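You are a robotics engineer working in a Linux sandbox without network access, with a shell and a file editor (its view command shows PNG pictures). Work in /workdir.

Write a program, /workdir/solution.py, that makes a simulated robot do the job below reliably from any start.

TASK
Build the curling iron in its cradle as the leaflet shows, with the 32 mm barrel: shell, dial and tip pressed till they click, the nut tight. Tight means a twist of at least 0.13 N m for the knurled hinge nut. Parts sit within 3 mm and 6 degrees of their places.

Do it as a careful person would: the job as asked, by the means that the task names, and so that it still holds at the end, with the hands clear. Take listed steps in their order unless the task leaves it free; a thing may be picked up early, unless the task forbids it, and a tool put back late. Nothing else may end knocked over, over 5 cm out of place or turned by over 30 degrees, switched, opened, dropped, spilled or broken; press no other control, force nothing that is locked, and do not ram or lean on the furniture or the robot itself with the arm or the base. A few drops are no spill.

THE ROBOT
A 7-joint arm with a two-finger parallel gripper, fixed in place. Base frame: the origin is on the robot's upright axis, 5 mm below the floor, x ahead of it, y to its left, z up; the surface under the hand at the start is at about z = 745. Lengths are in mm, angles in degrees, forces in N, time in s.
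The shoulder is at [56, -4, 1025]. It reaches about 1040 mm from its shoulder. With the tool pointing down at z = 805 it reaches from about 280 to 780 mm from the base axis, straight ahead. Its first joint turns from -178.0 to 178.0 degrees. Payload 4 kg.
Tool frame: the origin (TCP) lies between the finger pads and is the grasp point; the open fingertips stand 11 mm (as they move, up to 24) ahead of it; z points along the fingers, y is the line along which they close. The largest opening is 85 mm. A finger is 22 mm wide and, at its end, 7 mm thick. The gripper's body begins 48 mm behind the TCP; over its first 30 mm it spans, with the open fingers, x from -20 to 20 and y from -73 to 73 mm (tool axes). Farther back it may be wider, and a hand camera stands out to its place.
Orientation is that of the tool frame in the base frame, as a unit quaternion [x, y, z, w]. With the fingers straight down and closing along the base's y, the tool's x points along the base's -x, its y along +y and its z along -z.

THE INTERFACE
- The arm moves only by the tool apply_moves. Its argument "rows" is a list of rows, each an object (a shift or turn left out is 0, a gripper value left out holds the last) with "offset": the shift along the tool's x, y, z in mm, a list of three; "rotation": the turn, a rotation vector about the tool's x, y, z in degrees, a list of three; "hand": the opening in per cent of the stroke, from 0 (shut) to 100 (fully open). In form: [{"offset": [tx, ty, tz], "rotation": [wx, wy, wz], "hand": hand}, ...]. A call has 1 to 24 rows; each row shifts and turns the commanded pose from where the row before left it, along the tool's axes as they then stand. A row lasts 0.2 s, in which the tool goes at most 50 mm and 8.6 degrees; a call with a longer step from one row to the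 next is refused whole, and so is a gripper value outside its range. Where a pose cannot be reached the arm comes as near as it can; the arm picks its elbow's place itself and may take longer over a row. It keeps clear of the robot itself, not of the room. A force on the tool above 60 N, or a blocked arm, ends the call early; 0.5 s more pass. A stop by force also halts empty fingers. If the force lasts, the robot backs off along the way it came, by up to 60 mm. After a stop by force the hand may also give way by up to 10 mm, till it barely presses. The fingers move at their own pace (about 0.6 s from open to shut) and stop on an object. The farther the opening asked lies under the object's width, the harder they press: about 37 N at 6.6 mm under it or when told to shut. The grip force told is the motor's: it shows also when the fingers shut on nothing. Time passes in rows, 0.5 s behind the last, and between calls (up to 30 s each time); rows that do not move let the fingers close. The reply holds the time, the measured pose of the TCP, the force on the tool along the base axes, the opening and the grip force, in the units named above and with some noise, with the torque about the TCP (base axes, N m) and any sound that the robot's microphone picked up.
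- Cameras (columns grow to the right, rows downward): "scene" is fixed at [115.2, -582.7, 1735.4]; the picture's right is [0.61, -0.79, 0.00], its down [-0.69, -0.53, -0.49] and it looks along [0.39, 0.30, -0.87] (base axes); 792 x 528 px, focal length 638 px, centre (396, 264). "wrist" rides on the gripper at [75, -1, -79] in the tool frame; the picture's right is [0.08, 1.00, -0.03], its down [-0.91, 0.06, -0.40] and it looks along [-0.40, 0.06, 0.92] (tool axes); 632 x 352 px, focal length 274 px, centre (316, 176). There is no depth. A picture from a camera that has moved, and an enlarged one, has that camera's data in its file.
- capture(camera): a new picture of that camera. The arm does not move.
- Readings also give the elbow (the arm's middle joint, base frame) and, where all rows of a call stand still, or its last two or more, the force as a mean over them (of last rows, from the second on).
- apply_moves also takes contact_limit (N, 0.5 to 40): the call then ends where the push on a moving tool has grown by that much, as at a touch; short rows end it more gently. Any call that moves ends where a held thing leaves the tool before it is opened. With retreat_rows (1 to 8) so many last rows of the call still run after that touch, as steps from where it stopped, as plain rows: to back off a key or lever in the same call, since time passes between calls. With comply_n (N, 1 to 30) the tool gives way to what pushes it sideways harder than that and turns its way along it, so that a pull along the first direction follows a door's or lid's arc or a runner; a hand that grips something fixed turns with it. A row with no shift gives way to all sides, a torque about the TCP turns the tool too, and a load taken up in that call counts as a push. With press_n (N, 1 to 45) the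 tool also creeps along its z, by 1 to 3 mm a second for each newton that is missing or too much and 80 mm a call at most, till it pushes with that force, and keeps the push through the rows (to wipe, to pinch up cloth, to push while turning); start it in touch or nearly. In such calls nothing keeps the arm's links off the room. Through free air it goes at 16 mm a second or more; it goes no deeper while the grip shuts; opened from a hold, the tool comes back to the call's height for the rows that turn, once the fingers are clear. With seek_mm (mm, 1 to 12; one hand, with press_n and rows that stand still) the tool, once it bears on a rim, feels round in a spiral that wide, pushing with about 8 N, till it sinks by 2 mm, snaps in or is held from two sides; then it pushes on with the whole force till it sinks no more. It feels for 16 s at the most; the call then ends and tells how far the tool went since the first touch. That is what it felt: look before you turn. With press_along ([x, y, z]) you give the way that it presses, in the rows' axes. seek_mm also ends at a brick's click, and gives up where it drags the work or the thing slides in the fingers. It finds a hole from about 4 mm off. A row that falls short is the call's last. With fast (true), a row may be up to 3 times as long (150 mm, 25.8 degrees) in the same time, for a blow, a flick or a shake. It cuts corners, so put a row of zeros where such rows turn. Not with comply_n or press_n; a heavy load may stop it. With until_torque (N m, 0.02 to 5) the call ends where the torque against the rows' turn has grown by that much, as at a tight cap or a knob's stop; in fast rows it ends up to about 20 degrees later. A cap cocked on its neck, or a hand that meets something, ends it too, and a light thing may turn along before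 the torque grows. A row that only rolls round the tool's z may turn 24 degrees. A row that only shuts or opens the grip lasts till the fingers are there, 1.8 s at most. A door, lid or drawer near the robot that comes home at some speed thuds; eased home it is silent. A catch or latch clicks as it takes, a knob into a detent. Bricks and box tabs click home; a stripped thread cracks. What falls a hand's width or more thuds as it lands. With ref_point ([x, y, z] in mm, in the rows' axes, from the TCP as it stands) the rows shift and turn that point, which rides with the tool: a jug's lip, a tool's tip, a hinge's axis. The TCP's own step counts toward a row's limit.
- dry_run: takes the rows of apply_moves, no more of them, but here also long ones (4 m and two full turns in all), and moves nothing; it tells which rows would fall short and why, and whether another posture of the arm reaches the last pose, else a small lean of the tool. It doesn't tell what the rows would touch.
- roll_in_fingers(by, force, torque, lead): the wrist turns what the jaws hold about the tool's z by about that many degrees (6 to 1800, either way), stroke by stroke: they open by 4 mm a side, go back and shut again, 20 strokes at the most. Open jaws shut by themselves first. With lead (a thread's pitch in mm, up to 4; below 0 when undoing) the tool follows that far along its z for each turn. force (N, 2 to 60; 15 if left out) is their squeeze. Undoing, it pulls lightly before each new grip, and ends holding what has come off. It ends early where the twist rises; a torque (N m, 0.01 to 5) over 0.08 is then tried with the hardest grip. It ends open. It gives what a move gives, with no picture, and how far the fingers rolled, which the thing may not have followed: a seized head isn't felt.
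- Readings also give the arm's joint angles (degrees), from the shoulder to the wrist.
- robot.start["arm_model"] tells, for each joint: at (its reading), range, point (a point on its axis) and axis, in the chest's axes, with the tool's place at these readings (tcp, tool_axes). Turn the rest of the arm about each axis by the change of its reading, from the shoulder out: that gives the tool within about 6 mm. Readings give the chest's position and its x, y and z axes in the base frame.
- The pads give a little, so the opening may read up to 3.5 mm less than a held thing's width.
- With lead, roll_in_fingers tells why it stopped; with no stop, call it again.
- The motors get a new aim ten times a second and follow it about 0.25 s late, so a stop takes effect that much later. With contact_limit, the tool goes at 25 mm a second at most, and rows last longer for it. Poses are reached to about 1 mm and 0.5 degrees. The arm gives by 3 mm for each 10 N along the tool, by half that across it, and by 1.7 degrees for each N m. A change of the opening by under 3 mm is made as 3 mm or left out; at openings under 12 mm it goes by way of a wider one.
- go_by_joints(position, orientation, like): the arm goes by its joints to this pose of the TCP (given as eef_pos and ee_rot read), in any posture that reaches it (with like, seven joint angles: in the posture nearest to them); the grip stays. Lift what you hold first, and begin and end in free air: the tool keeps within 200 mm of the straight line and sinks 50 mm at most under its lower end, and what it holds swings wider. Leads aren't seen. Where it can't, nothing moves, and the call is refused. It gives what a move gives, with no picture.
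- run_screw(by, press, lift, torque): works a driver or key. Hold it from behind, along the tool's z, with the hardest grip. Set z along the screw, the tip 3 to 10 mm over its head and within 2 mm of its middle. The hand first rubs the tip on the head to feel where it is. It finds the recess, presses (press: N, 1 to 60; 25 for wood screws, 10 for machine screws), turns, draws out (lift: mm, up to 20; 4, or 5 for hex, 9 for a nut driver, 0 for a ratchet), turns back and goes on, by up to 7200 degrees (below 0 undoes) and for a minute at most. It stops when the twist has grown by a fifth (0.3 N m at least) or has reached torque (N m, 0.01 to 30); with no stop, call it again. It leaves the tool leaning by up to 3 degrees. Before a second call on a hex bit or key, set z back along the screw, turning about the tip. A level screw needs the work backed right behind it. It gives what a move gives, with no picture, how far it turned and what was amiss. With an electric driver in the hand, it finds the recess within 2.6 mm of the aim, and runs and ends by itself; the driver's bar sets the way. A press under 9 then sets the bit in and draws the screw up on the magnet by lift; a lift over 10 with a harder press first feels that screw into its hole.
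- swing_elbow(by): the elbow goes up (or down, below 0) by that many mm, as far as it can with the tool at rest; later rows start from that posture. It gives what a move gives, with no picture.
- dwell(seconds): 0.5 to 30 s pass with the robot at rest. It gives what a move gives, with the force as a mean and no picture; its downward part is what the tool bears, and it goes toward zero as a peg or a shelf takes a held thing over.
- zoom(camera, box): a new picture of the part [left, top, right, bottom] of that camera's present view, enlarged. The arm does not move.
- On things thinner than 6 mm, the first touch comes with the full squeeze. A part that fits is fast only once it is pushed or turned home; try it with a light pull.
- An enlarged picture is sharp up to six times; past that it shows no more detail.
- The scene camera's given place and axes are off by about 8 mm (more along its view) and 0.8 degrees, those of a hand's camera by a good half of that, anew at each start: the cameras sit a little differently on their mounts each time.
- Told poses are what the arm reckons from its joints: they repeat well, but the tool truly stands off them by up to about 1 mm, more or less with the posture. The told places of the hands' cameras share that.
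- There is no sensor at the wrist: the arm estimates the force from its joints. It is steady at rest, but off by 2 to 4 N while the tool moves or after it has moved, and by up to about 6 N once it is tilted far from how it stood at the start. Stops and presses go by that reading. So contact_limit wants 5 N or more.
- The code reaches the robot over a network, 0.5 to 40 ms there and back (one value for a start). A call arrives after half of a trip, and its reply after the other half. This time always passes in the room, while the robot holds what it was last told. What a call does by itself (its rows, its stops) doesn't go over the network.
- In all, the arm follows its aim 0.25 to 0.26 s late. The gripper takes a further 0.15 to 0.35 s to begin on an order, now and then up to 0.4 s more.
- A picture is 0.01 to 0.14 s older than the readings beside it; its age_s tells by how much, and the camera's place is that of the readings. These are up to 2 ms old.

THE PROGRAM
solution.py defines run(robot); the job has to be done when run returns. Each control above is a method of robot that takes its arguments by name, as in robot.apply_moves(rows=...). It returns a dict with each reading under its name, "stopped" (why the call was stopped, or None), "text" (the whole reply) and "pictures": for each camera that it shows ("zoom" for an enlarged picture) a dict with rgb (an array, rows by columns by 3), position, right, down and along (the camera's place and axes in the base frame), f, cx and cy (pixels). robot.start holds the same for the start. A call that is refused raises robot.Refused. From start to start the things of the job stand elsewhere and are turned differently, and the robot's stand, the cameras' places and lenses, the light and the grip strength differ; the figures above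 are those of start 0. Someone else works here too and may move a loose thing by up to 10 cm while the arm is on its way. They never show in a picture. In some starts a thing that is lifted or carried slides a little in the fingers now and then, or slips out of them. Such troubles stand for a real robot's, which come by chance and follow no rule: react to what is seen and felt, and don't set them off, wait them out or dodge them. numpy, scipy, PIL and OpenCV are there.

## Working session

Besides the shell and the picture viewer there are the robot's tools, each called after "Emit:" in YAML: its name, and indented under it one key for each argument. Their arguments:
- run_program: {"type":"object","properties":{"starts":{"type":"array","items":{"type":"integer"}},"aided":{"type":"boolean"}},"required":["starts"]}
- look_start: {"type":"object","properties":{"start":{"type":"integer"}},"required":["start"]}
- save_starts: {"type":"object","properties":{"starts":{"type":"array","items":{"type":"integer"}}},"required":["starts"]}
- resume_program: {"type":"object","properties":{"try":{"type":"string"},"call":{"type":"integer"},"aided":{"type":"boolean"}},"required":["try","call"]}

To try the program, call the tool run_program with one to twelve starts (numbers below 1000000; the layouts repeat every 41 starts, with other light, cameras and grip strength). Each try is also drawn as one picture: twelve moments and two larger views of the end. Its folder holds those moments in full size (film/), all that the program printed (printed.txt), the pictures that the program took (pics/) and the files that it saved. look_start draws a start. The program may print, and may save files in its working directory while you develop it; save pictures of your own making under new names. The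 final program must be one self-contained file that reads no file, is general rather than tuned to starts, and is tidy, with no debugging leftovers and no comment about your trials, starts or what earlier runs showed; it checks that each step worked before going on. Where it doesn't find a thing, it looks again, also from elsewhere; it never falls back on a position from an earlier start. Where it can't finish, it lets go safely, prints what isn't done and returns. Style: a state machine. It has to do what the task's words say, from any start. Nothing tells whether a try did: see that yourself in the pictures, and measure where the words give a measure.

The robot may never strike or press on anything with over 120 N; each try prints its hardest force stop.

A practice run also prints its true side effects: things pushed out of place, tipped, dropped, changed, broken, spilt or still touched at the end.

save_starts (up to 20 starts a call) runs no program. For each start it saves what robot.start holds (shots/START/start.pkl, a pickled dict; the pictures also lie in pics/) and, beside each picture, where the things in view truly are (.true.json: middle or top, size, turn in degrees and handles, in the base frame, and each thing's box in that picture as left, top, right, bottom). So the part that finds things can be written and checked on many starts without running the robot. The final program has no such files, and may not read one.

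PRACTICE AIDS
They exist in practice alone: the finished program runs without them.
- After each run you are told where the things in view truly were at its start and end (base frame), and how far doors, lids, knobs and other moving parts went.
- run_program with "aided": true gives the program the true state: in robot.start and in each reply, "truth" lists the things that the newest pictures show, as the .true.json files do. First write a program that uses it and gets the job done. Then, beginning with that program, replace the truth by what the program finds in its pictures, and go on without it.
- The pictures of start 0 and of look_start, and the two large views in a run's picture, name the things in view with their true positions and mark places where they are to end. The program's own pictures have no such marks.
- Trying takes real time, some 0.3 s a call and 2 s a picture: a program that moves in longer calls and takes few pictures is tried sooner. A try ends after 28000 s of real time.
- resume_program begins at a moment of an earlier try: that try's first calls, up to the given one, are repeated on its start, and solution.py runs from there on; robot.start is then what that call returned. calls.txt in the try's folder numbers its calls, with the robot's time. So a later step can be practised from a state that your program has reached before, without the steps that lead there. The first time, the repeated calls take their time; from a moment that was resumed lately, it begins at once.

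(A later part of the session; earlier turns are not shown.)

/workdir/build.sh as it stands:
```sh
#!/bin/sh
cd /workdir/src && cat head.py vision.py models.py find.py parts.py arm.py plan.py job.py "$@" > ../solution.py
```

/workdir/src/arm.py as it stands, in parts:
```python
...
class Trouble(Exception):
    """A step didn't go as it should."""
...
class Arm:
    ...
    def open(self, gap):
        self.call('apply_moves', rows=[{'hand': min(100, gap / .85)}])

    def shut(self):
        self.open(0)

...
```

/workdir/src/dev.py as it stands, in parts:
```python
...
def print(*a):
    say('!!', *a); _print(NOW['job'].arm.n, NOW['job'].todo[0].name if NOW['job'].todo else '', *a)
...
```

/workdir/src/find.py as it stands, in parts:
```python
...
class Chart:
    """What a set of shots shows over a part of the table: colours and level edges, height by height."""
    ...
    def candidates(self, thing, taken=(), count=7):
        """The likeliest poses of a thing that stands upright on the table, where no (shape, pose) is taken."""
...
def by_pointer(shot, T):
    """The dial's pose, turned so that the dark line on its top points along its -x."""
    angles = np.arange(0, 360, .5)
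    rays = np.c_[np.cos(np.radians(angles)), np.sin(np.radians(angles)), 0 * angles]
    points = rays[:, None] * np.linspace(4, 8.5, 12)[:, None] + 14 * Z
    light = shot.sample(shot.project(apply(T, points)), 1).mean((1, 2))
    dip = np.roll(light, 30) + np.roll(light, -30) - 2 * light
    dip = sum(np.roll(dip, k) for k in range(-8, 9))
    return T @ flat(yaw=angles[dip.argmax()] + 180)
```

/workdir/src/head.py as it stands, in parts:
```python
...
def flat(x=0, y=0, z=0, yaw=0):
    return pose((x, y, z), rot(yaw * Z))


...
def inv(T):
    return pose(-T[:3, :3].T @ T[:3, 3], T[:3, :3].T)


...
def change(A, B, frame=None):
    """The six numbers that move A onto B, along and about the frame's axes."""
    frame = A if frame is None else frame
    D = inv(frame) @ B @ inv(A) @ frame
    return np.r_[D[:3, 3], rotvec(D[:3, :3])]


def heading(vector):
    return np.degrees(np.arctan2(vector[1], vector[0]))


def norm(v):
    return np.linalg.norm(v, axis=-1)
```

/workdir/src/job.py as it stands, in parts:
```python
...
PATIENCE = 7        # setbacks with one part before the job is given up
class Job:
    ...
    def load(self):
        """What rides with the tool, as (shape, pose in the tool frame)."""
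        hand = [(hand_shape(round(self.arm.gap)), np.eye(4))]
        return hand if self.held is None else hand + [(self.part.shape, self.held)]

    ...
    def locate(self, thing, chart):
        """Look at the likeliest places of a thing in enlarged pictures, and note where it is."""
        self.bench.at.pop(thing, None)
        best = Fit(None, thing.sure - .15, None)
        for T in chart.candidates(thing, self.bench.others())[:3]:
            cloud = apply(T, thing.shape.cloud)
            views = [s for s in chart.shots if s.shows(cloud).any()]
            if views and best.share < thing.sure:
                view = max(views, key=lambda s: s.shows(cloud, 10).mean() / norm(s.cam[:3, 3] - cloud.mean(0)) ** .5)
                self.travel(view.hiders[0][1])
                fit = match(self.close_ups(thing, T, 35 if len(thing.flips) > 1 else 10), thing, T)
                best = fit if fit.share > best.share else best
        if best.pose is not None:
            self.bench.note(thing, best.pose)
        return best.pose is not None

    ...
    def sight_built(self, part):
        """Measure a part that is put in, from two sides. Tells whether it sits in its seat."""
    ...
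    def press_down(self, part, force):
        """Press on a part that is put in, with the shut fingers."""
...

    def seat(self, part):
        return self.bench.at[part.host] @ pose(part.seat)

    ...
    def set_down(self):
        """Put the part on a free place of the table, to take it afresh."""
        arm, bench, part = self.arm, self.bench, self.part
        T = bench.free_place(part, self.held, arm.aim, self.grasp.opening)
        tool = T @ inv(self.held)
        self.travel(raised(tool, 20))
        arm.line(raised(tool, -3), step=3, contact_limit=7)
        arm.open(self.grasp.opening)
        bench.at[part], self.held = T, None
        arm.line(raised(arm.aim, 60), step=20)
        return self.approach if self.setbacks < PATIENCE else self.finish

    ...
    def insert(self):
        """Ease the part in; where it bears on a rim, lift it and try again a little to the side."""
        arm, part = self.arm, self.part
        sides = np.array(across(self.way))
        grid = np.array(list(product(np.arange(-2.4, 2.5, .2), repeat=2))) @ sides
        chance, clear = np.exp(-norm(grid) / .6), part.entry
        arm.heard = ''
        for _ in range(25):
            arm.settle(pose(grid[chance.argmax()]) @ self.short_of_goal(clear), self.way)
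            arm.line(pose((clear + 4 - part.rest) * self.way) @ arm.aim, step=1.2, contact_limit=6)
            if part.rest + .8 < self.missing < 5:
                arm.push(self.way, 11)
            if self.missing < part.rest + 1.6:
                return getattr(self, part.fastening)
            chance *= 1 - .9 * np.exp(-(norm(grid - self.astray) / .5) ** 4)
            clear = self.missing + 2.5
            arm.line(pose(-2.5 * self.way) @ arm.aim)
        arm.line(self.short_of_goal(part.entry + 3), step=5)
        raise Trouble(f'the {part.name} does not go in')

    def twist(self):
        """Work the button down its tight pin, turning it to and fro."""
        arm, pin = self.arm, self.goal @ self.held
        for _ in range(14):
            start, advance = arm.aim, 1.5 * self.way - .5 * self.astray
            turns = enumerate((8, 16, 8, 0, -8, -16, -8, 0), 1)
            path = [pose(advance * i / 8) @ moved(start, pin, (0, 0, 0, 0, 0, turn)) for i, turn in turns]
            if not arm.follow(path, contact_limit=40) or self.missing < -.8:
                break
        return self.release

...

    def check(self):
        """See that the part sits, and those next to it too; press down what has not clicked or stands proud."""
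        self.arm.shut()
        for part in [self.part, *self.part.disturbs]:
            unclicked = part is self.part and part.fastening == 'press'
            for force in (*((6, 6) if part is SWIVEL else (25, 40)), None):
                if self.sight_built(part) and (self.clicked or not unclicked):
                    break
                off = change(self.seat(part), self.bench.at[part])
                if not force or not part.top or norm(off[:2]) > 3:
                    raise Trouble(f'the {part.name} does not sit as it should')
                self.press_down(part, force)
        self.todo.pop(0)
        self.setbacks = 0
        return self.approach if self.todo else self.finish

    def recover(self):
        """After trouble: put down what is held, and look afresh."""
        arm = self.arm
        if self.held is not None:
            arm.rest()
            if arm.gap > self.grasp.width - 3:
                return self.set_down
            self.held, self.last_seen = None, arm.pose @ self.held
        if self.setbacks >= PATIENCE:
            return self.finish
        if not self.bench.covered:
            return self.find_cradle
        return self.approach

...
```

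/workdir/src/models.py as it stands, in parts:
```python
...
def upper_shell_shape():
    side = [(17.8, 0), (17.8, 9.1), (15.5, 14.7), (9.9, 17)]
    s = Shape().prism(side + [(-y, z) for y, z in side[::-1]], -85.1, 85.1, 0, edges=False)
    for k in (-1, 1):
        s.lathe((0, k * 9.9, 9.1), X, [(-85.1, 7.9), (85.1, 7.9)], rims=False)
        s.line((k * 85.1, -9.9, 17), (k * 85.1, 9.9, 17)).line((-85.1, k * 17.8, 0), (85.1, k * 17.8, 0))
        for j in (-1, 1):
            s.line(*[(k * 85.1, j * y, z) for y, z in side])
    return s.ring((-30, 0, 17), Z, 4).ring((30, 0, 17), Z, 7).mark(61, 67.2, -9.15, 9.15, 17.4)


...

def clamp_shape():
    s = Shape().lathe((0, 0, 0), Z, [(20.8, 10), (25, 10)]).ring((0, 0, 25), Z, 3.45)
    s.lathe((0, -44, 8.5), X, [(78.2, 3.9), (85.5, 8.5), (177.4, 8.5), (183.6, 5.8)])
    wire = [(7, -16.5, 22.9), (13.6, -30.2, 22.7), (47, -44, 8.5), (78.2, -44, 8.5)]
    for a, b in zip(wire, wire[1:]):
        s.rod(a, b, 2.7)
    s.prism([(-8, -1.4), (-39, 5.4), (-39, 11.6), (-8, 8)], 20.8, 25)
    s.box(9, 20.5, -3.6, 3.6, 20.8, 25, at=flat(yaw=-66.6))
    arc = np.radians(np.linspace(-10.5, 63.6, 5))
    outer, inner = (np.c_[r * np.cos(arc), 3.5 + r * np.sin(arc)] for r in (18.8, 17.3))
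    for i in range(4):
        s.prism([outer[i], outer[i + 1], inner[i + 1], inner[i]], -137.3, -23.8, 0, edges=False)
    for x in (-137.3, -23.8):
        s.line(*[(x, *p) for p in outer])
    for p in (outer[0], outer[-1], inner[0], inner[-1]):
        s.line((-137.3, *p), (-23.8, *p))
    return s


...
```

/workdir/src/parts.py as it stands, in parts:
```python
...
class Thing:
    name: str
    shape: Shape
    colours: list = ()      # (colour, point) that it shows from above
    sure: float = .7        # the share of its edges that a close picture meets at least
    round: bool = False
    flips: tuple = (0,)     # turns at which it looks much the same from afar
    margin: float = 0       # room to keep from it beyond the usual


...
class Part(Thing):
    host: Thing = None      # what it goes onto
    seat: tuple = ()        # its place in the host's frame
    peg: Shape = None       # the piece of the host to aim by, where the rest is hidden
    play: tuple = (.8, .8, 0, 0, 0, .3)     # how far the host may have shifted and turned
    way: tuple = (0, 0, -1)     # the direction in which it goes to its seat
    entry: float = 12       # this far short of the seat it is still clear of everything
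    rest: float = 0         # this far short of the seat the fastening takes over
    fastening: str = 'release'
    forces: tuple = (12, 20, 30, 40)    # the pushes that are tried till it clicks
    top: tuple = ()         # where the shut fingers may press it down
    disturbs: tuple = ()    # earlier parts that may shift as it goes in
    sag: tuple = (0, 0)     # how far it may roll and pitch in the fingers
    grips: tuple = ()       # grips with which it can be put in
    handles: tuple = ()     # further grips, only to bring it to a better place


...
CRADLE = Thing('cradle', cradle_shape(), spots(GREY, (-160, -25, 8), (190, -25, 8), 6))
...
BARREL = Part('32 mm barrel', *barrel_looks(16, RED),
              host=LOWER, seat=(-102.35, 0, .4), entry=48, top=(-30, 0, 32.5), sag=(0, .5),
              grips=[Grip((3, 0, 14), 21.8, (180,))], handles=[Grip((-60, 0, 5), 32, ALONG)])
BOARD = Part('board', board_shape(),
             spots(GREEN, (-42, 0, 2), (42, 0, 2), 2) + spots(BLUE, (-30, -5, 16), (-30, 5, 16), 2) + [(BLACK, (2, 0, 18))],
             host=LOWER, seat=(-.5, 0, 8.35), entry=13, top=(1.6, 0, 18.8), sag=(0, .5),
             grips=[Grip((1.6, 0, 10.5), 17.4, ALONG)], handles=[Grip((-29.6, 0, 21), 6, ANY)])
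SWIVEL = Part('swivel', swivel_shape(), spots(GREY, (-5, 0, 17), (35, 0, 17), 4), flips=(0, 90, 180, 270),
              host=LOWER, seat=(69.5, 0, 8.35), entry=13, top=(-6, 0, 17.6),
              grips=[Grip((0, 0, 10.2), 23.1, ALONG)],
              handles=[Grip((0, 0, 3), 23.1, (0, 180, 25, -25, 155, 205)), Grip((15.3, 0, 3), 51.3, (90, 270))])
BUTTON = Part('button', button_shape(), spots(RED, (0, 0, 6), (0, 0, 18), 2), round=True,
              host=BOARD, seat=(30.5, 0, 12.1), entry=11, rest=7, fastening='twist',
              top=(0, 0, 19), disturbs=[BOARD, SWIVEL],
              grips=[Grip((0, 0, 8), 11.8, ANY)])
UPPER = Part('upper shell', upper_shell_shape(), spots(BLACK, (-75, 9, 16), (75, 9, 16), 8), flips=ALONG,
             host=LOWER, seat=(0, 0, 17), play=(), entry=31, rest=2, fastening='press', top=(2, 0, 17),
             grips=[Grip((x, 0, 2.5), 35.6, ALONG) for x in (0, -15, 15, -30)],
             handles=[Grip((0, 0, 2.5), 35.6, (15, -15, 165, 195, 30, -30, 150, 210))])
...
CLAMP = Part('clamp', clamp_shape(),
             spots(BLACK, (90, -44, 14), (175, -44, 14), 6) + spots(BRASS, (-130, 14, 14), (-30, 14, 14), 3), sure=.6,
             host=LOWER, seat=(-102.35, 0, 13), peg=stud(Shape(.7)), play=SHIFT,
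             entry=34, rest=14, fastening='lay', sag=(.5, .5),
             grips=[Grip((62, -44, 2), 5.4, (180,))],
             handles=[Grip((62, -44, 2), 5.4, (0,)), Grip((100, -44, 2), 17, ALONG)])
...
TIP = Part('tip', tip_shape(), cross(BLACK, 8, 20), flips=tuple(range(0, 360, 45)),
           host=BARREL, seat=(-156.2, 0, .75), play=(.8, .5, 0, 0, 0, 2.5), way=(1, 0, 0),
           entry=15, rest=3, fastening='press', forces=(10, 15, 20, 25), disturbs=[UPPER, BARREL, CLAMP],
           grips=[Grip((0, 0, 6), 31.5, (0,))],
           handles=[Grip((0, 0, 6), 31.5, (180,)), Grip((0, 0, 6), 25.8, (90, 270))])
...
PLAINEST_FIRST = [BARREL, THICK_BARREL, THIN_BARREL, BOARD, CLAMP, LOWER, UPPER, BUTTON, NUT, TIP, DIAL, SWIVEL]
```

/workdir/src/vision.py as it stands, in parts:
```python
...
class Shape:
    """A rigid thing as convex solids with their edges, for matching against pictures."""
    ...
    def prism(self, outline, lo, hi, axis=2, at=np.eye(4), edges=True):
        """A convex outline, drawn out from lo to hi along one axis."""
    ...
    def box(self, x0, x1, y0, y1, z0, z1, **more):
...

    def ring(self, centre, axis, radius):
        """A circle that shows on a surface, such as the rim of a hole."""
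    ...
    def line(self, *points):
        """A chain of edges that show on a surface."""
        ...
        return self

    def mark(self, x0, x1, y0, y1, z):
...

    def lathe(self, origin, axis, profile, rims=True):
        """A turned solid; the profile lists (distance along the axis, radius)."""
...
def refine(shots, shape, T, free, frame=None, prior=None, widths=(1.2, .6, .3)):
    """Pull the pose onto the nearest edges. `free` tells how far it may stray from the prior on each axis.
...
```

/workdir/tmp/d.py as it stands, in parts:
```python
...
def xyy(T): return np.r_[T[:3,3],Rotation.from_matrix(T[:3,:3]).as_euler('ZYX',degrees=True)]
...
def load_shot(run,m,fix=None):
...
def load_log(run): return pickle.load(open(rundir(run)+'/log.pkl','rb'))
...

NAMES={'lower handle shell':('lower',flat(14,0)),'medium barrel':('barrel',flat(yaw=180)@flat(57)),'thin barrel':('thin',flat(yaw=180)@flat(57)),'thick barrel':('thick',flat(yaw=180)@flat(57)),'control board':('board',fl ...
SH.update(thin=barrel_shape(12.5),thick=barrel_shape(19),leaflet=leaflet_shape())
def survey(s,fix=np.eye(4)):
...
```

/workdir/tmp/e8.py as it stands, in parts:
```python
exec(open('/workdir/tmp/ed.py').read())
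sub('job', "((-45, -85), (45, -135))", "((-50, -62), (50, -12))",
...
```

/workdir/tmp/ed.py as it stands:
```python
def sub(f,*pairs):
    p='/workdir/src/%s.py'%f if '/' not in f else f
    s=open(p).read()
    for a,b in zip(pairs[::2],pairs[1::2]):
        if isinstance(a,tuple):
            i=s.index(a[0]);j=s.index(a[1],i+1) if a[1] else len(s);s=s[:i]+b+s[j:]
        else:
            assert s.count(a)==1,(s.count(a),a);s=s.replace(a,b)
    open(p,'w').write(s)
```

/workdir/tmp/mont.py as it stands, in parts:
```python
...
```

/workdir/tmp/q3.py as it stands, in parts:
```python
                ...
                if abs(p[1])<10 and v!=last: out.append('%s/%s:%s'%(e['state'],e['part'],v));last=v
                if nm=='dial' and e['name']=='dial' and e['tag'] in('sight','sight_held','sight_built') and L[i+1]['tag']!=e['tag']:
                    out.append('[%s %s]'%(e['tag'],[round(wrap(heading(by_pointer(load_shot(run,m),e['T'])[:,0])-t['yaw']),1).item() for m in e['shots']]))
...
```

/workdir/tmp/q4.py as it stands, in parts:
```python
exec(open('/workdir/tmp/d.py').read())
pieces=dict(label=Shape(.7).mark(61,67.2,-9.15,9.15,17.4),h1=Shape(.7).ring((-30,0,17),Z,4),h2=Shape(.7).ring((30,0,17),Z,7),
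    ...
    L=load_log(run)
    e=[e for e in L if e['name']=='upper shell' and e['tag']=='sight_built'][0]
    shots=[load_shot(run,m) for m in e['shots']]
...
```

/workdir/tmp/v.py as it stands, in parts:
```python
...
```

```bash
cd /workdir && cat > tmp/q5.py <<'E'
exec(open('/workdir/tmp/d.py').read())
def up(w,r,h,L=85.1):
    side = [(w, 0), (w, h-r), (w-.293*r, h-.293*r), (w-r, h)]
    s = Shape().prism(side + [(-y, z) for y, z in side[::-1]], -L, L, 0, edges=False)
    for k in (-1, 1):
        s.lathe((0, k * (w-r), h-r), X, [(-L, r), (L, r)], rims=False)
        s.line((k * L, r-w, h), (k * L, w-r, h)).line((-L, k * w, 0), (L, k * w, 0))
        for j in (-1, 1):
            s.line(*[(k * L, j * y, z) for y, z in side])
    return s.ring((-30, 0, h), Z, 4).ring((30, 0, h), Z, 7).mark(61, 67.2, -9.15, 9.15, h+.4)
D=[]
for run in ('031_2','031_3','031_13','031_14'):
    L=load_log(run)
    for tag,i in (('sight_built',0),('sight',1),('sight_held',0)):
        e=[e for e in L if e['name']=='upper shell' and e['tag']==tag and e['share']>.7][i]
        shots=[load_shot(run,m) for m in e['shots']]
        for s in shots: s.hiders+=[(BY[n].shape,K) for n,K in e['hiders'] if n in('power button','button','board')]
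        D.append((shots,e['T0'] if tag=='sight_built' else e['T']))
for w,r,h in [(17.8,7.9,17),(18,7.9,17),(18,7,17),(18,6,17),(18,5,17),(18.2,7,17),(18.2,6,17),(18.2,5,17)]:
    S=up(w,r,h);F=[refine(s,S,T,(3,3,3,1,3,2)) for s,T in D]
    d=np.array([change(T,f.pose) for f,(s,T) in zip(F,D)])
    print(w,r,h,'%.3f'%np.mean([f.share for f in F]),'z',d[::3,2].round(1),d[1::3,2].round(1),d[2::3,2].round(1),'pitch',d[2::3,4].round(1))
E
python3 tmp/q5.py
```

```text
17.8 7.9 17 0.948 z [2.4 0.9 0.6 0.5] [0.4 0.8 2.6 1.3] [0.8 1.  1.3 2.1] pitch [-0.2 -0.7 -0.4 -0. ]
18 7.9 17 0.982 z [2.1 1.1 0.5 1.2] [-0.2  0.1  0.5  0.2] [0.1 0.3 0.3 0.9] pitch [-0.2 -0.5 -0.2 -0.1]
18 7 17 0.982 z [1.6 1.  0.7 0.6] [-0.7 -0.2 -0.1 -0.3] [-0.4 -0.1 -0.2  0.1] pitch [-0.3 -0.1  0.  -0.1]
18 6 17 0.970 z [1.3 1.1 0.8 1.4] [-1.8 -0.6 -0.8 -0.9] [-1.  -0.5 -0.8 -0.5] pitch [-0.3  0.1  0.3  0.1]
18 5 17 0.960 z [1.9 1.3 0.7 0.7] [-2.8 -1.2 -1.6 -1.5] [-1.9 -1.3 -1.7 -1.4] pitch [-0.6 -0.   0.1 -0.1]
18.2 7 17 0.973 z [0.9 1.  1.  1.6] [-2.4 -0.8 -1.9 -1.2] [-1.1 -0.5 -0.8 -0.6] pitch [-0.3  0.2  0.3  0.1]
18.2 6 17 0.947 z [1.8 1.1 0.8 0.9] [-3.3 -1.6 -2.8 -1.9] [-1.4 -1.3 -1.9 -1.5] pitch [-0.1  0.2  0.1 -0.1]
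18.2 5 17 0.909 z [1.2 0.9 0.7 0.7] [-4.4 -2.4 -3.8 -2.5] [-3.3 -2.6 -2.9 -2.4] pitch [-0.9  0.1 -0.  -0.1]
```

```bash
cd /workdir && cat > tmp/e9.py <<'E'
exec(open('/workdir/tmp/ed.py').read())
sub('models', "[(17.8, 0), (17.8, 9.1), (15.5, 14.7), (9.9, 17)]", "[(18, 0), (18, 9.6), (15.8, 14.8), (10.6, 17)]",
 "s.lathe((0, k * 9.9, 9.1), X, [(-85.1, 7.9), (85.1, 7.9)], rims=False)", "s.lathe((0, k * 10.6, 9.6), X, [(-85.1, 7.4), (85.1, 7.4)], rims=False)",
 "s.line((k * 85.1, -9.9, 17), (k * 85.1, 9.9, 17)).line((-85.1, k * 17.8, 0), (85.1, k * 17.8, 0))", "s.line((k * 85.1, -10.6, 17), (k * 85.1, 10.6, 17)).line((-85.1, k * 18, 0), (85.1, k * 18, 0))",
 "def clamp_shape():", "def pointer_shape():\n    return Shape(.3).box(-9.1, -1.7, -.85, .85, 14, 14.5)\n\n\ndef clamp_shape():")
sub('find', "    return T @ flat(yaw=angles[dip.argmax()] + 180)", """    line, rough = pointer_shape(), T @ flat(yaw=angles[dip.argmax()] + 180)
    fine = refine([shot], line, rough, (1, 1, 0, 0, 0, 10), widths=(.6, .3, .2)).pose
    return T @ flat(yaw=heading((inv(T) @ fine)[:, 0]))""")
sub('parts', "seat=(0, 0, 17), play=(), entry=31, rest=2,", "seat=(0, 0, 17.4), play=(), entry=31, rest=1.6,",
 "    disturbs: tuple = ()    # earlier parts that may shift as it goes in\n", "",
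 "fastening='twist',\n              top=(0, 0, 19), disturbs=[BOARD, SWIVEL],", "fastening='twist', top=(0, 0, 19),",
 " disturbs=[UPPER, BARREL, CLAMP],", "")
sub('job', "            start, advance = arm.aim, 1.5 * self.way - .5 * self.astray", "            start, before, advance = arm.aim, self.missing, 1.5 * self.way - .5 * self.astray",
 "or self.missing < -.8:", "or self.missing < -.8 or before - .15 < self.missing < .3:",
 ("    def check(self):", "    def recover"), '''    def check(self):
        """See that the part sits, or has clicked; if not, press it down from above."""
        part = self.part
        self.arm.shut()
        if part.fastening == 'press':
            for force in (30, 40):
                if not self.clicked:
                    self.press_down(part, force)
            self.sight_built(part)
            if not self.clicked:
                raise Trouble(f'the {part.name} does not click')
        elif not self.make_sit(part):
            raise Trouble(f'the {part.name} does not sit as it should')
        self.todo.pop(0)
        self.setbacks = 0
        return self.inspect

    def inspect(self):
        """Before the shell is closed, and at the end, see that earlier parts have not shifted."""
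        for part in (UPPER, BARREL, CLAMP, SWIVEL, TIP) if not self.todo else (BOARD, SWIVEL) * (self.part is UPPER):
            if not self.make_sit(part):
                print(f'The {part.name} has shifted.')
        return self.approach if self.todo else self.finish

''',
 "    def seat(self, part):", '''    def make_sit(self, part):
        """Look at a part that is put in, and press it down where it stands proud. Tells whether it sits."""
        for force in (6, 6) if part is SWIVEL else (15, 35):
            if self.sight_built(part):
                return True
            if not part.top or norm(change(self.seat(part), self.bench.at[part])[:2]) > 3:
                return False
            self.press_down(part, force)
        return self.sight_built(part)

    def seat(self, part):''',
 "return self.approach if self.setbacks < PATIENCE else self.finish", "return self.inspect if self.setbacks < PATIENCE else self.finish",
 "        for _ in range(25):", "        for _ in range(16):")
E
python3 tmp/e9.py; python3 tmp/q3.py 031_3 031_13 031_14 | grep dial; grep -h -B2 'no longer' runs/031_start13/log.txt | cut -c1-120; python3 tmp/v.py 030_2 45,46,49
```

```text
031_3 dial [sight [0.4]] carry/dial:-5 [sight_held [-0.8]] [sight_built [-0.1, -0.0]]
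031_13 dial [sight [0.2]] carry/dial:-2 [sight_held [-1.1]] check/dial:-1 [sight_built [-0.3, -0.5]]
031_14 dial [sight [0.4]] carry/dial:2 [sight_held [1.9]] check/dial:3 [sight_built [0.5, 0.3]]
   #79 sight upper shell 2 0.99 [-0.27 -0.08  0.16 -0.   -0.    0.01]
   #80 sight upper shell 3 0.19 [-3.02  3.21  0.01 -0.    0.   -0.92]
!! approach: the upper shell is no longer where it was
3
```

View /workdir/tmp/a.png

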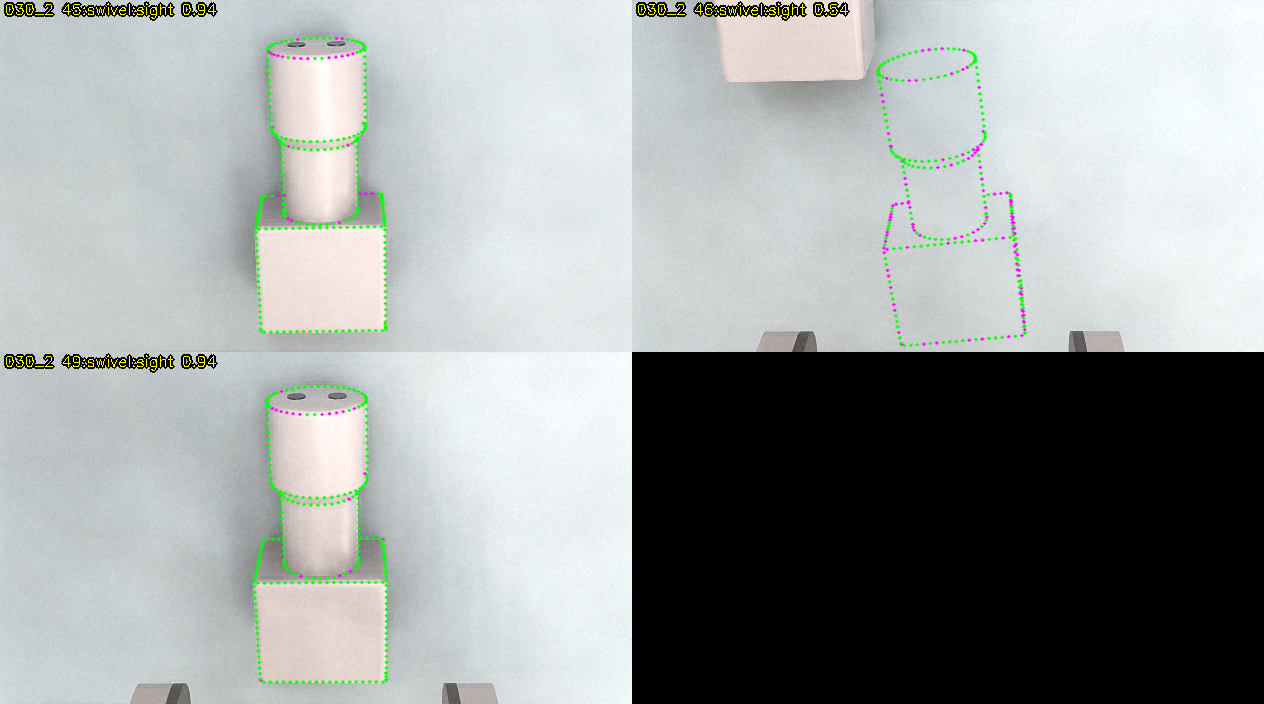

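```bash
cd /workdir && cat > tmp/e10.py <<'E'
exec(open('/workdir/tmp/ed.py').read())
sub('parts', "    sure: float = .7        #", "    sure: float = .76       #", "sure=.6,", "sure=.7,")
sub('job', "thing.sure - .15", "thing.sure - .2")
E
python3 tmp/e10.py; ./build.sh dev.py
```

```text
(no output)
```

Emit:
run_program:
  starts: [0,1,4,5,6,7,8,9,10,11,12,19]
  aided: true

```text
start 0: the program did not end by itself; ended at 117 s after 79 calls; force stops 0; side effects: none; picture: runs/032_start0/film.png
truly, at the start (base frame, mm): lower handle shell middle [649.0, -542.0, 769.0], turned -119.0 degrees; medium barrel middle [582.0, 131.0, 761.0], turned 78.0 degrees; control board middle [417.0, -504.0, 763.0], turned -121.0 degrees; cord swivel middle [647.0, -274.0, 754.0], turned 130.0 degrees; power button middle [549.0, -446.0, 754.0], turned 54.0 degrees; iron clamp middle [392.0, -220.0, 758.0], turned -77.0 degrees; upper handle shell middle [498.0, -545.0, 753.0], turned -114.0 degrees; heat dial middle [640.0, 15.0, 752.0], turned 147.0 degrees; knurled hinge nut middle [487.0, 310.0, 752.0], turned 162.0 degrees; cool tip middle [453.0, 186.0, 760.0], turned -147.0 degrees; thin barrel middle [526.0, 175.0, 760.0], turned 82.0 degrees
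truly, at the end (base frame, mm): lower handle shell middle [649.0, -542.0, 769.0], turned -119.0 degrees; medium barrel middle [582.0, 131.0, 761.0], turned 78.0 degrees; control board middle [417.0, -504.0, 763.0], turned -121.0 degrees; cord swivel middle [647.0, -274.0, 754.0], turned 130.0 degrees; power button middle [549.0, -446.0, 754.0], turned 54.0 degrees; iron clamp middle [392.0, -220.0, 758.0], turned -77.0 degrees; upper handle shell middle [498.0, -545.0, 753.0], turned -114.0 degrees; heat dial middle [640.0, 15.0, 752.0], turned 147.0 degrees; knurled hinge nut middle [487.0, 310.0, 752.0], turned 162.0 degrees; cool tip middle [453.0, 186.0, 760.0], turned -147.0 degrees; thin barrel middle [526.0, 175.0, 760.0], turned 82.0 degrees; thick barrel middle [729.0, 180.0, 764.0], turned 119.0 degrees

start 1: the program did not end by itself; ended at 200 s after 103 calls; force stops 0; side effects: none; picture: runs/032_start1/film.png
truly, at the start (base frame, mm): lower handle shell middle [555.0, -524.0, 765.0], turned 100.0 degrees; medium barrel middle [517.0, 282.0, 757.0], turned 91.0 degrees; control board middle [397.0, -456.0, 758.0], turned 124.0 degrees; cord swivel middle [324.0, -371.0, 749.0], turned -83.0 degrees; power button middle [399.0, 121.0, 750.0], turned -108.0 degrees; iron clamp middle [377.0, -111.0, 754.0], turned 107.0 degrees; upper handle shell middle [725.0, -413.0, 749.0], turned -129.0 degrees; heat dial middle [377.0, 191.0, 747.0], turned -119.0 degrees; knurled hinge nut middle [444.0, -369.0, 747.0], turned 62.0 degrees; cool tip middle [341.0, 275.0, 756.0], turned -139.0 degrees
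truly, at the end (base frame, mm): lower handle shell middle [555.0, -524.0, 765.0], turned 100.0 degrees; medium barrel middle [517.0, 282.0, 757.0], turned 91.0 degrees; control board middle [397.0, -456.0, 758.0], turned 124.0 degrees; cord swivel middle [324.0, -371.0, 749.0], turned -83.0 degrees; power button middle [399.0, 121.0, 750.0], turned -108.0 degrees; iron clamp middle [377.0, -111.0, 754.0], turned 107.0 degrees; upper handle shell middle [725.0, -413.0, 749.0], turned -129.0 degrees; heat dial middle [377.0, 191.0, 747.0], turned -119.0 degrees; knurled hinge nut middle [444.0, -369.0, 747.0], turned 62.0 degrees; cool tip middle [341.0, 275.0, 756.0], turned -139.0 degrees; leaflet middle [752.0, -81.0, 873.0], turned -90.0 degrees

start 4: the program ran to its end; ended at 1172 s after 744 calls; force stops 0; side effects: none; picture: runs/032_start4/film.png
truly, at the start (base frame, mm): lower handle shell middle [323.0, -603.0, 763.0], turned -107.0 degrees; medium barrel middle [516.0, -159.0, 755.0], turned 48.0 degrees; control board middle [190.0, -719.0, 756.0], turned 68.0 degrees; cord swivel middle [125.0, -641.0, 747.0], turned -130.0 degrees; power button middle [499.0, 23.0, 748.0], turned 180.0 degrees; iron clamp middle [164.0, -348.0, 752.0], turned 55.0 degrees; upper handle shell middle [226.0, -796.0, 747.0], turned -117.0 degrees; heat dial middle [86.0, -689.0, 746.0], turned -33.0 degrees; knurled hinge nut middle [237.0, -361.0, 746.0], turned 161.0 degrees; cool tip middle [362.0, -68.0, 754.0], turned 176.0 degrees
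truly, at the end (base frame, mm): lower handle shell middle [293.0, -488.0, 780.0], turned -130.0 degrees; medium barrel middle [387.0, -378.0, 773.0], turned -142.0 degrees; cord swivel middle [230.0, -564.0, 772.0], turned -130.0 degrees; power button middle [266.0, -522.0, 785.0], turned -131.0 degrees; iron clamp middle [324.0, -427.0, 782.0], turned -130.0 degrees; upper handle shell middle [284.0, -499.0, 781.0], turned -130.0 degrees; heat dial middle [304.0, -476.0, 797.0], turned -130.0 degrees; knurled hinge nut middle [350.0, -421.0, 801.0], turned -147.0 degrees; cool tip middle [452.0, -301.0, 773.0], turned 120.0 degrees; thin barrel middle [420.0, -111.0, 753.0], turned 40.0 degrees; thick barrel middle [600.0, -247.0, 758.0], turned 73.0 degrees; leaflet middle [578.0, -607.0, 871.0], turned -132.0 degrees
744  The curling iron is built.
cpu 130

start 5: the program did not end by itself; ended at 107 s after 80 calls; force stops 0; side effects: none; picture: runs/032_start5/film.png
truly, at the start (base frame, mm): lower handle shell middle [279.0, -845.0, 769.0], turned 38.0 degrees; medium barrel middle [534.0, -82.0, 762.0], turned 61.0 degrees; control board middle [110.0, -596.0, 763.0], turned -124.0 degrees; cord swivel middle [-12.0, -763.0, 754.0], turned 26.0 degrees; power button middle [383.0, -101.0, 754.0], turned -63.0 degrees; iron clamp middle [237.0, -378.0, 758.0], turned 76.0 degrees; upper handle shell middle [176.0, -684.0, 753.0], turned -165.0 degrees; heat dial middle [21.0, -549.0, 752.0], turned -152.0 degrees; knurled hinge nut middle [370.0, -194.0, 752.0], turned -9.0 degrees; cool tip middle [351.0, -5.0, 760.0], turned 169.0 degrees
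truly, at the end (base frame, mm): lower handle shell middle [279.0, -845.0, 769.0], turned 38.0 degrees; medium barrel middle [534.0, -82.0, 762.0], turned 61.0 degrees; control board middle [110.0, -596.0, 763.0], turned -124.0 degrees; cord swivel middle [-12.0, -763.0, 754.0], turned 26.0 degrees; power button middle [383.0, -101.0, 754.0], turned -63.0 degrees; iron clamp middle [237.0, -378.0, 758.0], turned 76.0 degrees; upper handle shell middle [176.0, -684.0, 753.0], turned -165.0 degrees; heat dial middle [21.0, -549.0, 752.0], turned -152.0 degrees; knurled hinge nut middle [370.0, -194.0, 752.0], turned -9.0 degrees; cool tip middle [351.0, -5.0, 760.0], turned 169.0 degrees; thick barrel middle [646.0, -166.0, 764.0], turned 69.0 degrees; thin barrel middle [468.0, 7.0, 760.0], turned 80.0 degrees

start 6: the program did not end by itself; ended at 168 s after 83 calls; force stops 0; side effects: none; picture: runs/032_start6/film.png
truly, at the start (base frame, mm): lower handle shell middle [532.0, -698.0, 764.0], turned 114.0 degrees; medium barrel middle [534.0, 119.0, 756.0], turned 85.0 degrees; control board middle [281.0, -638.0, 757.0], turned -119.0 degrees; cord swivel middle [368.0, -529.0, 748.0], turned 135.0 degrees; power button middle [462.0, -595.0, 749.0], turned -21.0 degrees; iron clamp middle [295.0, -104.0, 753.0], turned -83.0 degrees; upper handle shell middle [271.0, -378.0, 748.0], turned 70.0 degrees; heat dial middle [357.0, 84.0, 747.0], turned 56.0 degrees; knurled hinge nut middle [368.0, 286.0, 747.0], turned 33.0 degrees; cool tip middle [446.0, 271.0, 755.0], turned 167.0 degrees; leaflet middle [646.0, -366.0, 872.0], turned -118.0 degrees; thin barrel middle [439.0, 68.0, 754.0], turned 103.0 degrees; thick barrel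 middle [621.0, 38.0, 759.0], turned 46.0 degrees
truly, at the end (base frame, mm): lower handle shell middle [532.0, -698.0, 764.0], turned 114.0 degrees; medium barrel middle [534.0, 119.0, 756.0], turned 85.0 degrees; control board middle [281.0, -638.0, 757.0], turned -119.0 degrees; cord swivel middle [368.0, -529.0, 748.0], turned 135.0 degrees; power button middle [462.0, -595.0, 749.0], turned -21.0 degrees; iron clamp middle [295.0, -104.0, 753.0], turned -83.0 degrees; upper handle shell middle [271.0, -378.0, 748.0], turned 70.0 degrees; heat dial middle [357.0, 84.0, 747.0], turned 56.0 degrees; knurled hinge nut middle [368.0, 286.0, 747.0], turned 33.0 degrees; cool tip middle [446.0, 271.0, 755.0], turned 167.0 degrees

start 7: the program did not end by itself; ended at 101 s after 72 calls; force stops 0; side effects: none; picture: runs/032_start7/film.png
truly, at the start (base frame, mm): lower handle shell middle [498.0, -455.0, 756.0], turned -116.0 degrees; medium barrel middle [534.0, -136.0, 748.0], turned 66.0 degrees; control board middle [49.0, -570.0, 750.0], turned -164.0 degrees; cord swivel middle [55.0, -672.0, 741.0], turned 9.0 degrees; power button middle [110.0, -628.0, 741.0], turned -98.0 degrees; iron clamp middle [219.0, -394.0, 745.0], turned 96.0 degrees; upper handle shell middle [303.0, -738.0, 740.0], turned -109.0 degrees; heat dial middle [334.0, -176.0, 739.0], turned -16.0 degrees; knurled hinge nut middle [349.0, -77.0, 739.0], turned -116.0 degrees; cool tip middle [434.0, 11.0, 747.0], turned -173.0 degrees; thick barrel middle [609.0, -231.0, 751.0], turned 43.0 degrees; thin barrel middle [508.0, -32.0, 747.0], turned 33.0 degrees; leaflet middle [642.0, -520.0, 865.0], turned -123.0 degrees
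truly, at the end (base frame, mm): lower handle shell middle [498.0, -455.0, 756.0], turned -116.0 degrees; medium barrel middle [534.0, -136.0, 748.0], turned 66.0 degrees; control board middle [49.0, -570.0, 750.0], turned -164.0 degrees; cord swivel middle [55.0, -672.0, 741.0], turned 9.0 degrees; power button middle [110.0, -628.0, 741.0], turned -98.0 degrees; iron clamp middle [219.0, -394.0, 745.0], turned 96.0 degrees; upper handle shell middle [303.0, -738.0, 740.0], turned -109.0 degrees; heat dial middle [334.0, -176.0, 739.0], turned -16.0 degrees; knurled hinge nut middle [349.0, -77.0, 739.0], turned -116.0 degrees; cool tip middle [434.0, 11.0, 747.0], turned -173.0 degrees; thick barrel middle [609.0, -231.0, 751.0], turned 43.0 degrees; thin barrel middle [508.0, -32.0, 747.0], turned 33.0 degrees

start 8: the program did not end by itself; ended at 152 s after 87 calls; force stops 0; side effects: none; picture: runs/032_start8/film.png
truly, at the start (base frame, mm): lower handle shell middle [291.0, -833.0, 765.0], turned 175.0 degrees; medium barrel middle [652.0, -142.0, 757.0], turned 47.0 degrees; control board middle [148.0, -510.0, 758.0], turned -142.0 degrees; cord swivel middle [116.0, -711.0, 749.0], turned -92.0 degrees; power button middle [409.0, -134.0, 750.0], turned -87.0 degrees; iron clamp middle [300.0, -317.0, 754.0], turned 49.0 degrees; upper handle shell middle [387.0, -647.0, 749.0], turned -131.0 degrees; heat dial middle [469.0, -40.0, 747.0], turned 109.0 degrees; knurled hinge nut middle [94.0, -630.0, 747.0], turned 97.0 degrees; cool tip middle [717.0, 22.0, 756.0], turned 149.0 degrees
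truly, at the end (base frame, mm): lower handle shell middle [291.0, -833.0, 765.0], turned 175.0 degrees; medium barrel middle [652.0, -142.0, 757.0], turned 47.0 degrees; control board middle [148.0, -510.0, 758.0], turned -142.0 degrees; cord swivel middle [116.0, -711.0, 749.0], turned -92.0 degrees; power button middle [409.0, -134.0, 750.0], turned -87.0 degrees; iron clamp middle [300.0, -317.0, 754.0], turned 49.0 degrees; upper handle shell middle [387.0, -647.0, 749.0], turned -131.0 degrees; heat dial middle [469.0, -40.0, 747.0], turned 109.0 degrees; knurled hinge nut middle [94.0, -630.0, 747.0], turned 97.0 degrees; cool tip middle [717.0, 22.0, 756.0], turned 149.0 degrees; thin barrel middle [547.0, -99.0, 755.0], turned 31.0 degrees; thick barrel middle [715.0, -212.0, 760.0], turned 63.0 degrees

start 9: the program ran to its end; ended at 783 s after 522 calls; force stops 0; side effects: none; picture: runs/032_start9/film.png
truly, at the start (base frame, mm): lower handle shell middle [709.0, -463.0, 757.0], turned -71.0 degrees; medium barrel middle [631.0, 194.0, 749.0], turned 71.0 degrees; control board middle [321.0, -497.0, 750.0], turned -113.0 degrees; cord swivel middle [491.0, -129.0, 741.0], turned 41.0 degrees; power button middle [453.0, -303.0, 742.0], turned 65.0 degrees; iron clamp middle [399.0, -141.0, 746.0], turned -104.0 degrees; upper handle shell middle [468.0, -517.0, 741.0], turned 62.0 degrees; heat dial middle [688.0, 0.0, 739.0], turned 163.0 degrees; knurled hinge nut middle [314.0, -339.0, 739.0], turned 96.0 degrees; cool tip middle [526.0, 311.0, 748.0], turned -164.0 degrees; leaflet middle [847.0, -129.0, 865.0], turned -113.0 degrees; thin barrel middle [518.0, 188.0, 747.0], turned 42.0 degrees
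truly, at the end (base frame, mm): 
256 board approach: the board is no longer where it was
476 dial carry: stopped in row 8: the held thing left the tool; the commanded pose is now the measured one
513 dial insert: out of reach
521 dial approach: out of reach
522 dial finish: out of reach
522 dial Not done: dial, clamp, nut, tip
cpu 109

start 10: the program did not end by itself; ended at 92 s after 66 calls; force stops 0; side effects: none; picture: runs/032_start10/film.png
truly, at the start (base frame, mm): lower handle shell middle [504.0, -723.0, 769.0], turned 10.0 degrees; medium barrel middle [722.0, -58.0, 761.0], turned 58.0 degrees; control board middle [296.0, -523.0, 762.0], turned 142.0 degrees; cord swivel middle [510.0, -168.0, 753.0], turned -135.0 degrees; power button middle [356.0, -607.0, 754.0], turned -118.0 degrees; iron clamp middle [359.0, -348.0, 758.0], turned -134.0 degrees; upper handle shell middle [305.0, -673.0, 753.0], turned 141.0 degrees; heat dial middle [499.0, -70.0, 751.0], turned 83.0 degrees; knurled hinge nut middle [433.0, -578.0, 751.0], turned 44.0 degrees; cool tip middle [650.0, 142.0, 760.0], turned 145.0 degrees
truly, at the end (base frame, mm): lower handle shell middle [504.0, -723.0, 769.0], turned 10.0 degrees; medium barrel middle [722.0, -58.0, 761.0], turned 58.0 degrees; control board middle [296.0, -523.0, 762.0], turned 142.0 degrees; cord swivel middle [510.0, -168.0, 753.0], turned -135.0 degrees; power button middle [356.0, -607.0, 754.0], turned -118.0 degrees; iron clamp middle [359.0, -348.0, 758.0], turned -134.0 degrees; upper handle shell middle [305.0, -673.0, 753.0], turned 141.0 degrees; heat dial middle [499.0, -70.0, 751.0], turned 83.0 degrees; knurled hinge nut middle [433.0, -578.0, 751.0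], turned 44.0 degrees; cool tip middle [650.0, 142.0, 760.0], turned 145.0 degrees; leaflet middle [812.0, -429.0, 877.0], turned -123.0 degrees; thin barrel middle [647.0, -17.0, 759.0], turned 71.0 degrees; thick barrel middle [840.0, -128.0, 764.0], turned 40.0 degrees

start 11: the program did not end by itself; ended at 117 s after 81 calls; force stops 0; side effects: none; picture: runs/032_start11/film.png
truly, at the start (base frame, mm): lower handle shell middle [691.0, -428.0, 762.0], turned -137.0 degrees; medium barrel middle [492.0, 262.0, 754.0], turned 89.0 degrees; control board middle [355.0, -567.0, 755.0], turned -108.0 degrees; cord swivel middle [664.0, -241.0, 746.0], turned -23.0 degrees; power button middle [328.0, 130.0, 747.0], turned 104.0 degrees; iron clamp middle [380.0, -172.0, 751.0], turned 90.0 degrees; upper handle shell middle [498.0, -458.0, 746.0], turned -43.0 degrees; heat dial middle [353.0, 29.0, 744.0], turned -87.0 degrees; knurled hinge nut middle [424.0, -336.0, 744.0], turned -102.0 degrees; cool tip middle [315.0, 345.0, 753.0], turned -148.0 degrees
truly, at the end (base frame, mm): lower handle shell middle [691.0, -428.0, 762.0], turned -137.0 degrees; medium barrel middle [492.0, 262.0, 754.0], turned 89.0 degrees; control board middle [355.0, -567.0, 755.0], turned -108.0 degrees; cord swivel middle [664.0, -241.0, 746.0], turned -23.0 degrees; power button middle [328.0, 130.0, 747.0], turned 104.0 degrees; iron clamp middle [380.0, -172.0, 751.0], turned 90.0 degrees; upper handle shell middle [498.0, -458.0, 746.0], turned -43.0 degrees; heat dial middle [353.0, 29.0, 744.0], turned -87.0 degrees; knurled hinge nut middle [424.0, -336.0, 744.0], turned -102.0 degrees; cool tip middle [315.0, 345.0, 753.0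], turned -148.0 degrees; thin barrel middle [388.0, 317.0, 752.0], turned 44.0 degrees; thick barrel middle [593.0, 270.0, 757.0], turned 111.0 degrees

start 12: the program ran to its end; ended at 1273 s after 775 calls; force stops 0; side effects: none; picture: runs/032_start12/film.png
truly, at the start (base frame, mm): lower handle shell middle [442.0, -508.0, 764.0], turned -139.0 degrees; medium barrel middle [627.0, -130.0, 756.0], turned 38.0 degrees; control board middle [129.0, -568.0, 757.0], turned 177.0 degrees; cord swivel middle [62.0, -692.0, 748.0], turned 76.0 degrees; power button middle [2.0, -529.0, 749.0], turned 6.0 degrees; iron clamp middle [205.0, -394.0, 753.0], turned -124.0 degrees; upper handle shell middle [159.0, -810.0, 748.0], turned 24.0 degrees; heat dial middle [238.0, -217.0, 746.0], turned -149.0 degrees; knurled hinge nut middle [335.0, -209.0, 746.0], turned -5.0 degrees; cool tip middle [587.0, 1.0, 755.0], turned 138.0 degrees; thin barrel middle [561.0, -88.0, 754.0], turned 37.0 degrees; thick barrel middle [679.0, -273.0, 759.0], turned 85.0 degrees; leaflet middle [554.0, -610.0, 872.0], turned -138.0 degrees
truly, at the end (base frame, mm): lower handle shell middle [324.0, -458.0, 781.0], turned -139.0 degrees; medium barrel middle [433.0, -363.0, 774.0], turned -146.0 degrees; cord swivel middle [249.0, -524.0, 773.0], turned -139.0 degrees; power button middle [292.0, -487.0, 786.0], turned 46.0 degrees; iron clamp middle [363.0, -402.0, 783.0], turned -139.0 degrees; upper handle shell middle [314.0, -468.0, 782.0], turned -139.0 degrees; heat dial middle [337.0, -448.0, 798.0], turned -138.0 degrees; knurled hinge nut middle [391.0, -401.0, 802.0], turned 36.0 degrees; cool tip middle [509.0, -297.0, 773.0],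 turned 38.0 degrees; thin barrel middle [561.0, -88.0, 754.0], turned 37.0 degrees; thick barrel middle [679.0, -273.0, 759.0], turned 85.0 degrees; leaflet middle [554.0, -610.0, 872.0], turned -138.0 degrees
411 upper shell approach: the upper shell is no longer where it was
439 upper shell approach: the upper shell is no longer where it was
775  The curling iron is built.
cpu 106

start 19: the program ran to its end; ended at 1147 s after 700 calls; force stops 0; side effects: none; picture: runs/032_start19/film.png
truly, at the start (base frame, mm): lower handle shell middle [405.0, -754.0, 761.0], turned -53.0 degrees; medium barrel middle [507.0, -104.0, 753.0], turned 57.0 degrees; control board middle [330.0, -575.0, 754.0], turned 42.0 degrees; cord swivel middle [9.0, -465.0, 745.0], turned 109.0 degrees; power button middle [326.0, -142.0, 746.0], turned -45.0 degrees; iron clamp middle [299.0, -95.0, 750.0], turned 62.0 degrees; upper handle shell middle [121.0, -448.0, 745.0], turned -120.0 degrees; heat dial middle [505.0, 96.0, 743.0], turned -130.0 degrees; knurled hinge nut middle [236.0, -591.0, 743.0], turned 151.0 degrees; cool tip middle [452.0, 58.0, 752.0], turned 178.0 degrees; leaflet middle [558.0, -534.0, 869.0], turned -126.0 degrees; thin barrel middle [434.0, -43.0, 751.0], turned 44.0 degrees; thick barrel middle [619.0, -122.0, 756.0], turned 43.0 degrees
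truly, at the end (base frame, mm): lower handle shell middle [300.0, -440.0, 778.0], turned -129.0 degrees; medium barrel middle [390.0, -327.0, 771.0], turned -141.0 degrees; cord swivel middle [238.0, -517.0, 770.0], turned -129.0 degrees; power button middle [273.0, -475.0, 783.0], turned 6.0 degrees; iron clamp middle [329.0, -378.0, 780.0], turned -128.0 degrees; upper handle shell middle [292.0, -451.0, 779.0], turned -129.0 degrees; heat dial middle [310.0, -428.0, 795.0], turned -129.0 degrees; knurled hinge nut middle [355.0, -371.0, 799.0], turned -172.0 degrees; cool tip middle [453.0, -248.0, 771.0], turned -68.0 degrees; thin barrel middle [434.0, -43.0, 751.0], turned 44.0 degrees; leaflet middle [558.0, -534.0, 869.0], turned -126.0 degrees; thick barrel middle [619.0, -122.0, 756.0], turned 43.0 degrees
266 board approach: the board is no longer where it was
700  The curling iron is built.
cpu 113
```

```bash
cd /workdir; ls runs/032_start0; cat runs/032_start0/printed.txt | tail -3; tail -2 runs/032_start0/calls.txt; free -m; cat /sys/fs/cgroup/memory.max /sys/fs/cgroup/memory.events /sys/fs/cgroup/memory.peak 2>/dev/null; nproc; cat /sys/fs/cgroup/cpu.max; df -h . | tail -1; du -sh runs
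cat > tmp/q6.py <<'E'
exec(open('/workdir/tmp/d.py').read())
import resource
m=lambda:resource.getrusage(resource.RUSAGE_SELF).ru_maxrss//1024
F=pickle.load(open('data/fix.pkl','rb'));s=int(sys.argv[1])
shots,T,z,tr=survey(s,F[s][0]);print(len(shots),m());t=time.time()
c=Chart(shots[:12],z,(-180,-1020),(1224,1728));print(m());taken=[(CRADLE.shape,F[s][1])]
for th in PLAINEST_FIRST:
    K=c.candidates(th,taken)[0];taken.append((th.shape,K));print(m(),xyy(K)[:2].round(),end=' ')
print(list(c.layers),time.time()-t)
E
python3 tmp/q6.py 0
```

```text
calls.txt
film
film.png
pics
printed.txt
solution.py
78 116.6 s dwell
79 116.6 s zoom
               total        used        free      shared  buff/cache   available
Mem:            3984         360        3526          13         320        3624
Swap:              0           0           0
2
/dev/vda        252G  3.1G   79G   4% /
1.5G	runs
9 106
458
458 [570.  76.] 458 [761. 133.] 458 [518. 119.] 639 [ 417. -504.] 639 [ 402. -194.] 639 [ 642. -554.] 639 [ 498. -545.] 705 [ 548. -446.] 705 [487. 310.] 810 [454. 186.] 810 [640.  15.] 810 [ 656. -286.] [(0, 4), (36, 4), (12, 4), (24, 4), (0, 2), (18, 2), (36, 2), (12, 2), (48, 4), (6, 2), (30, 2), (24, 2)] 13.559052467346191cat: /sys/fs/cgroup/cpu.max: No such file or directory
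```

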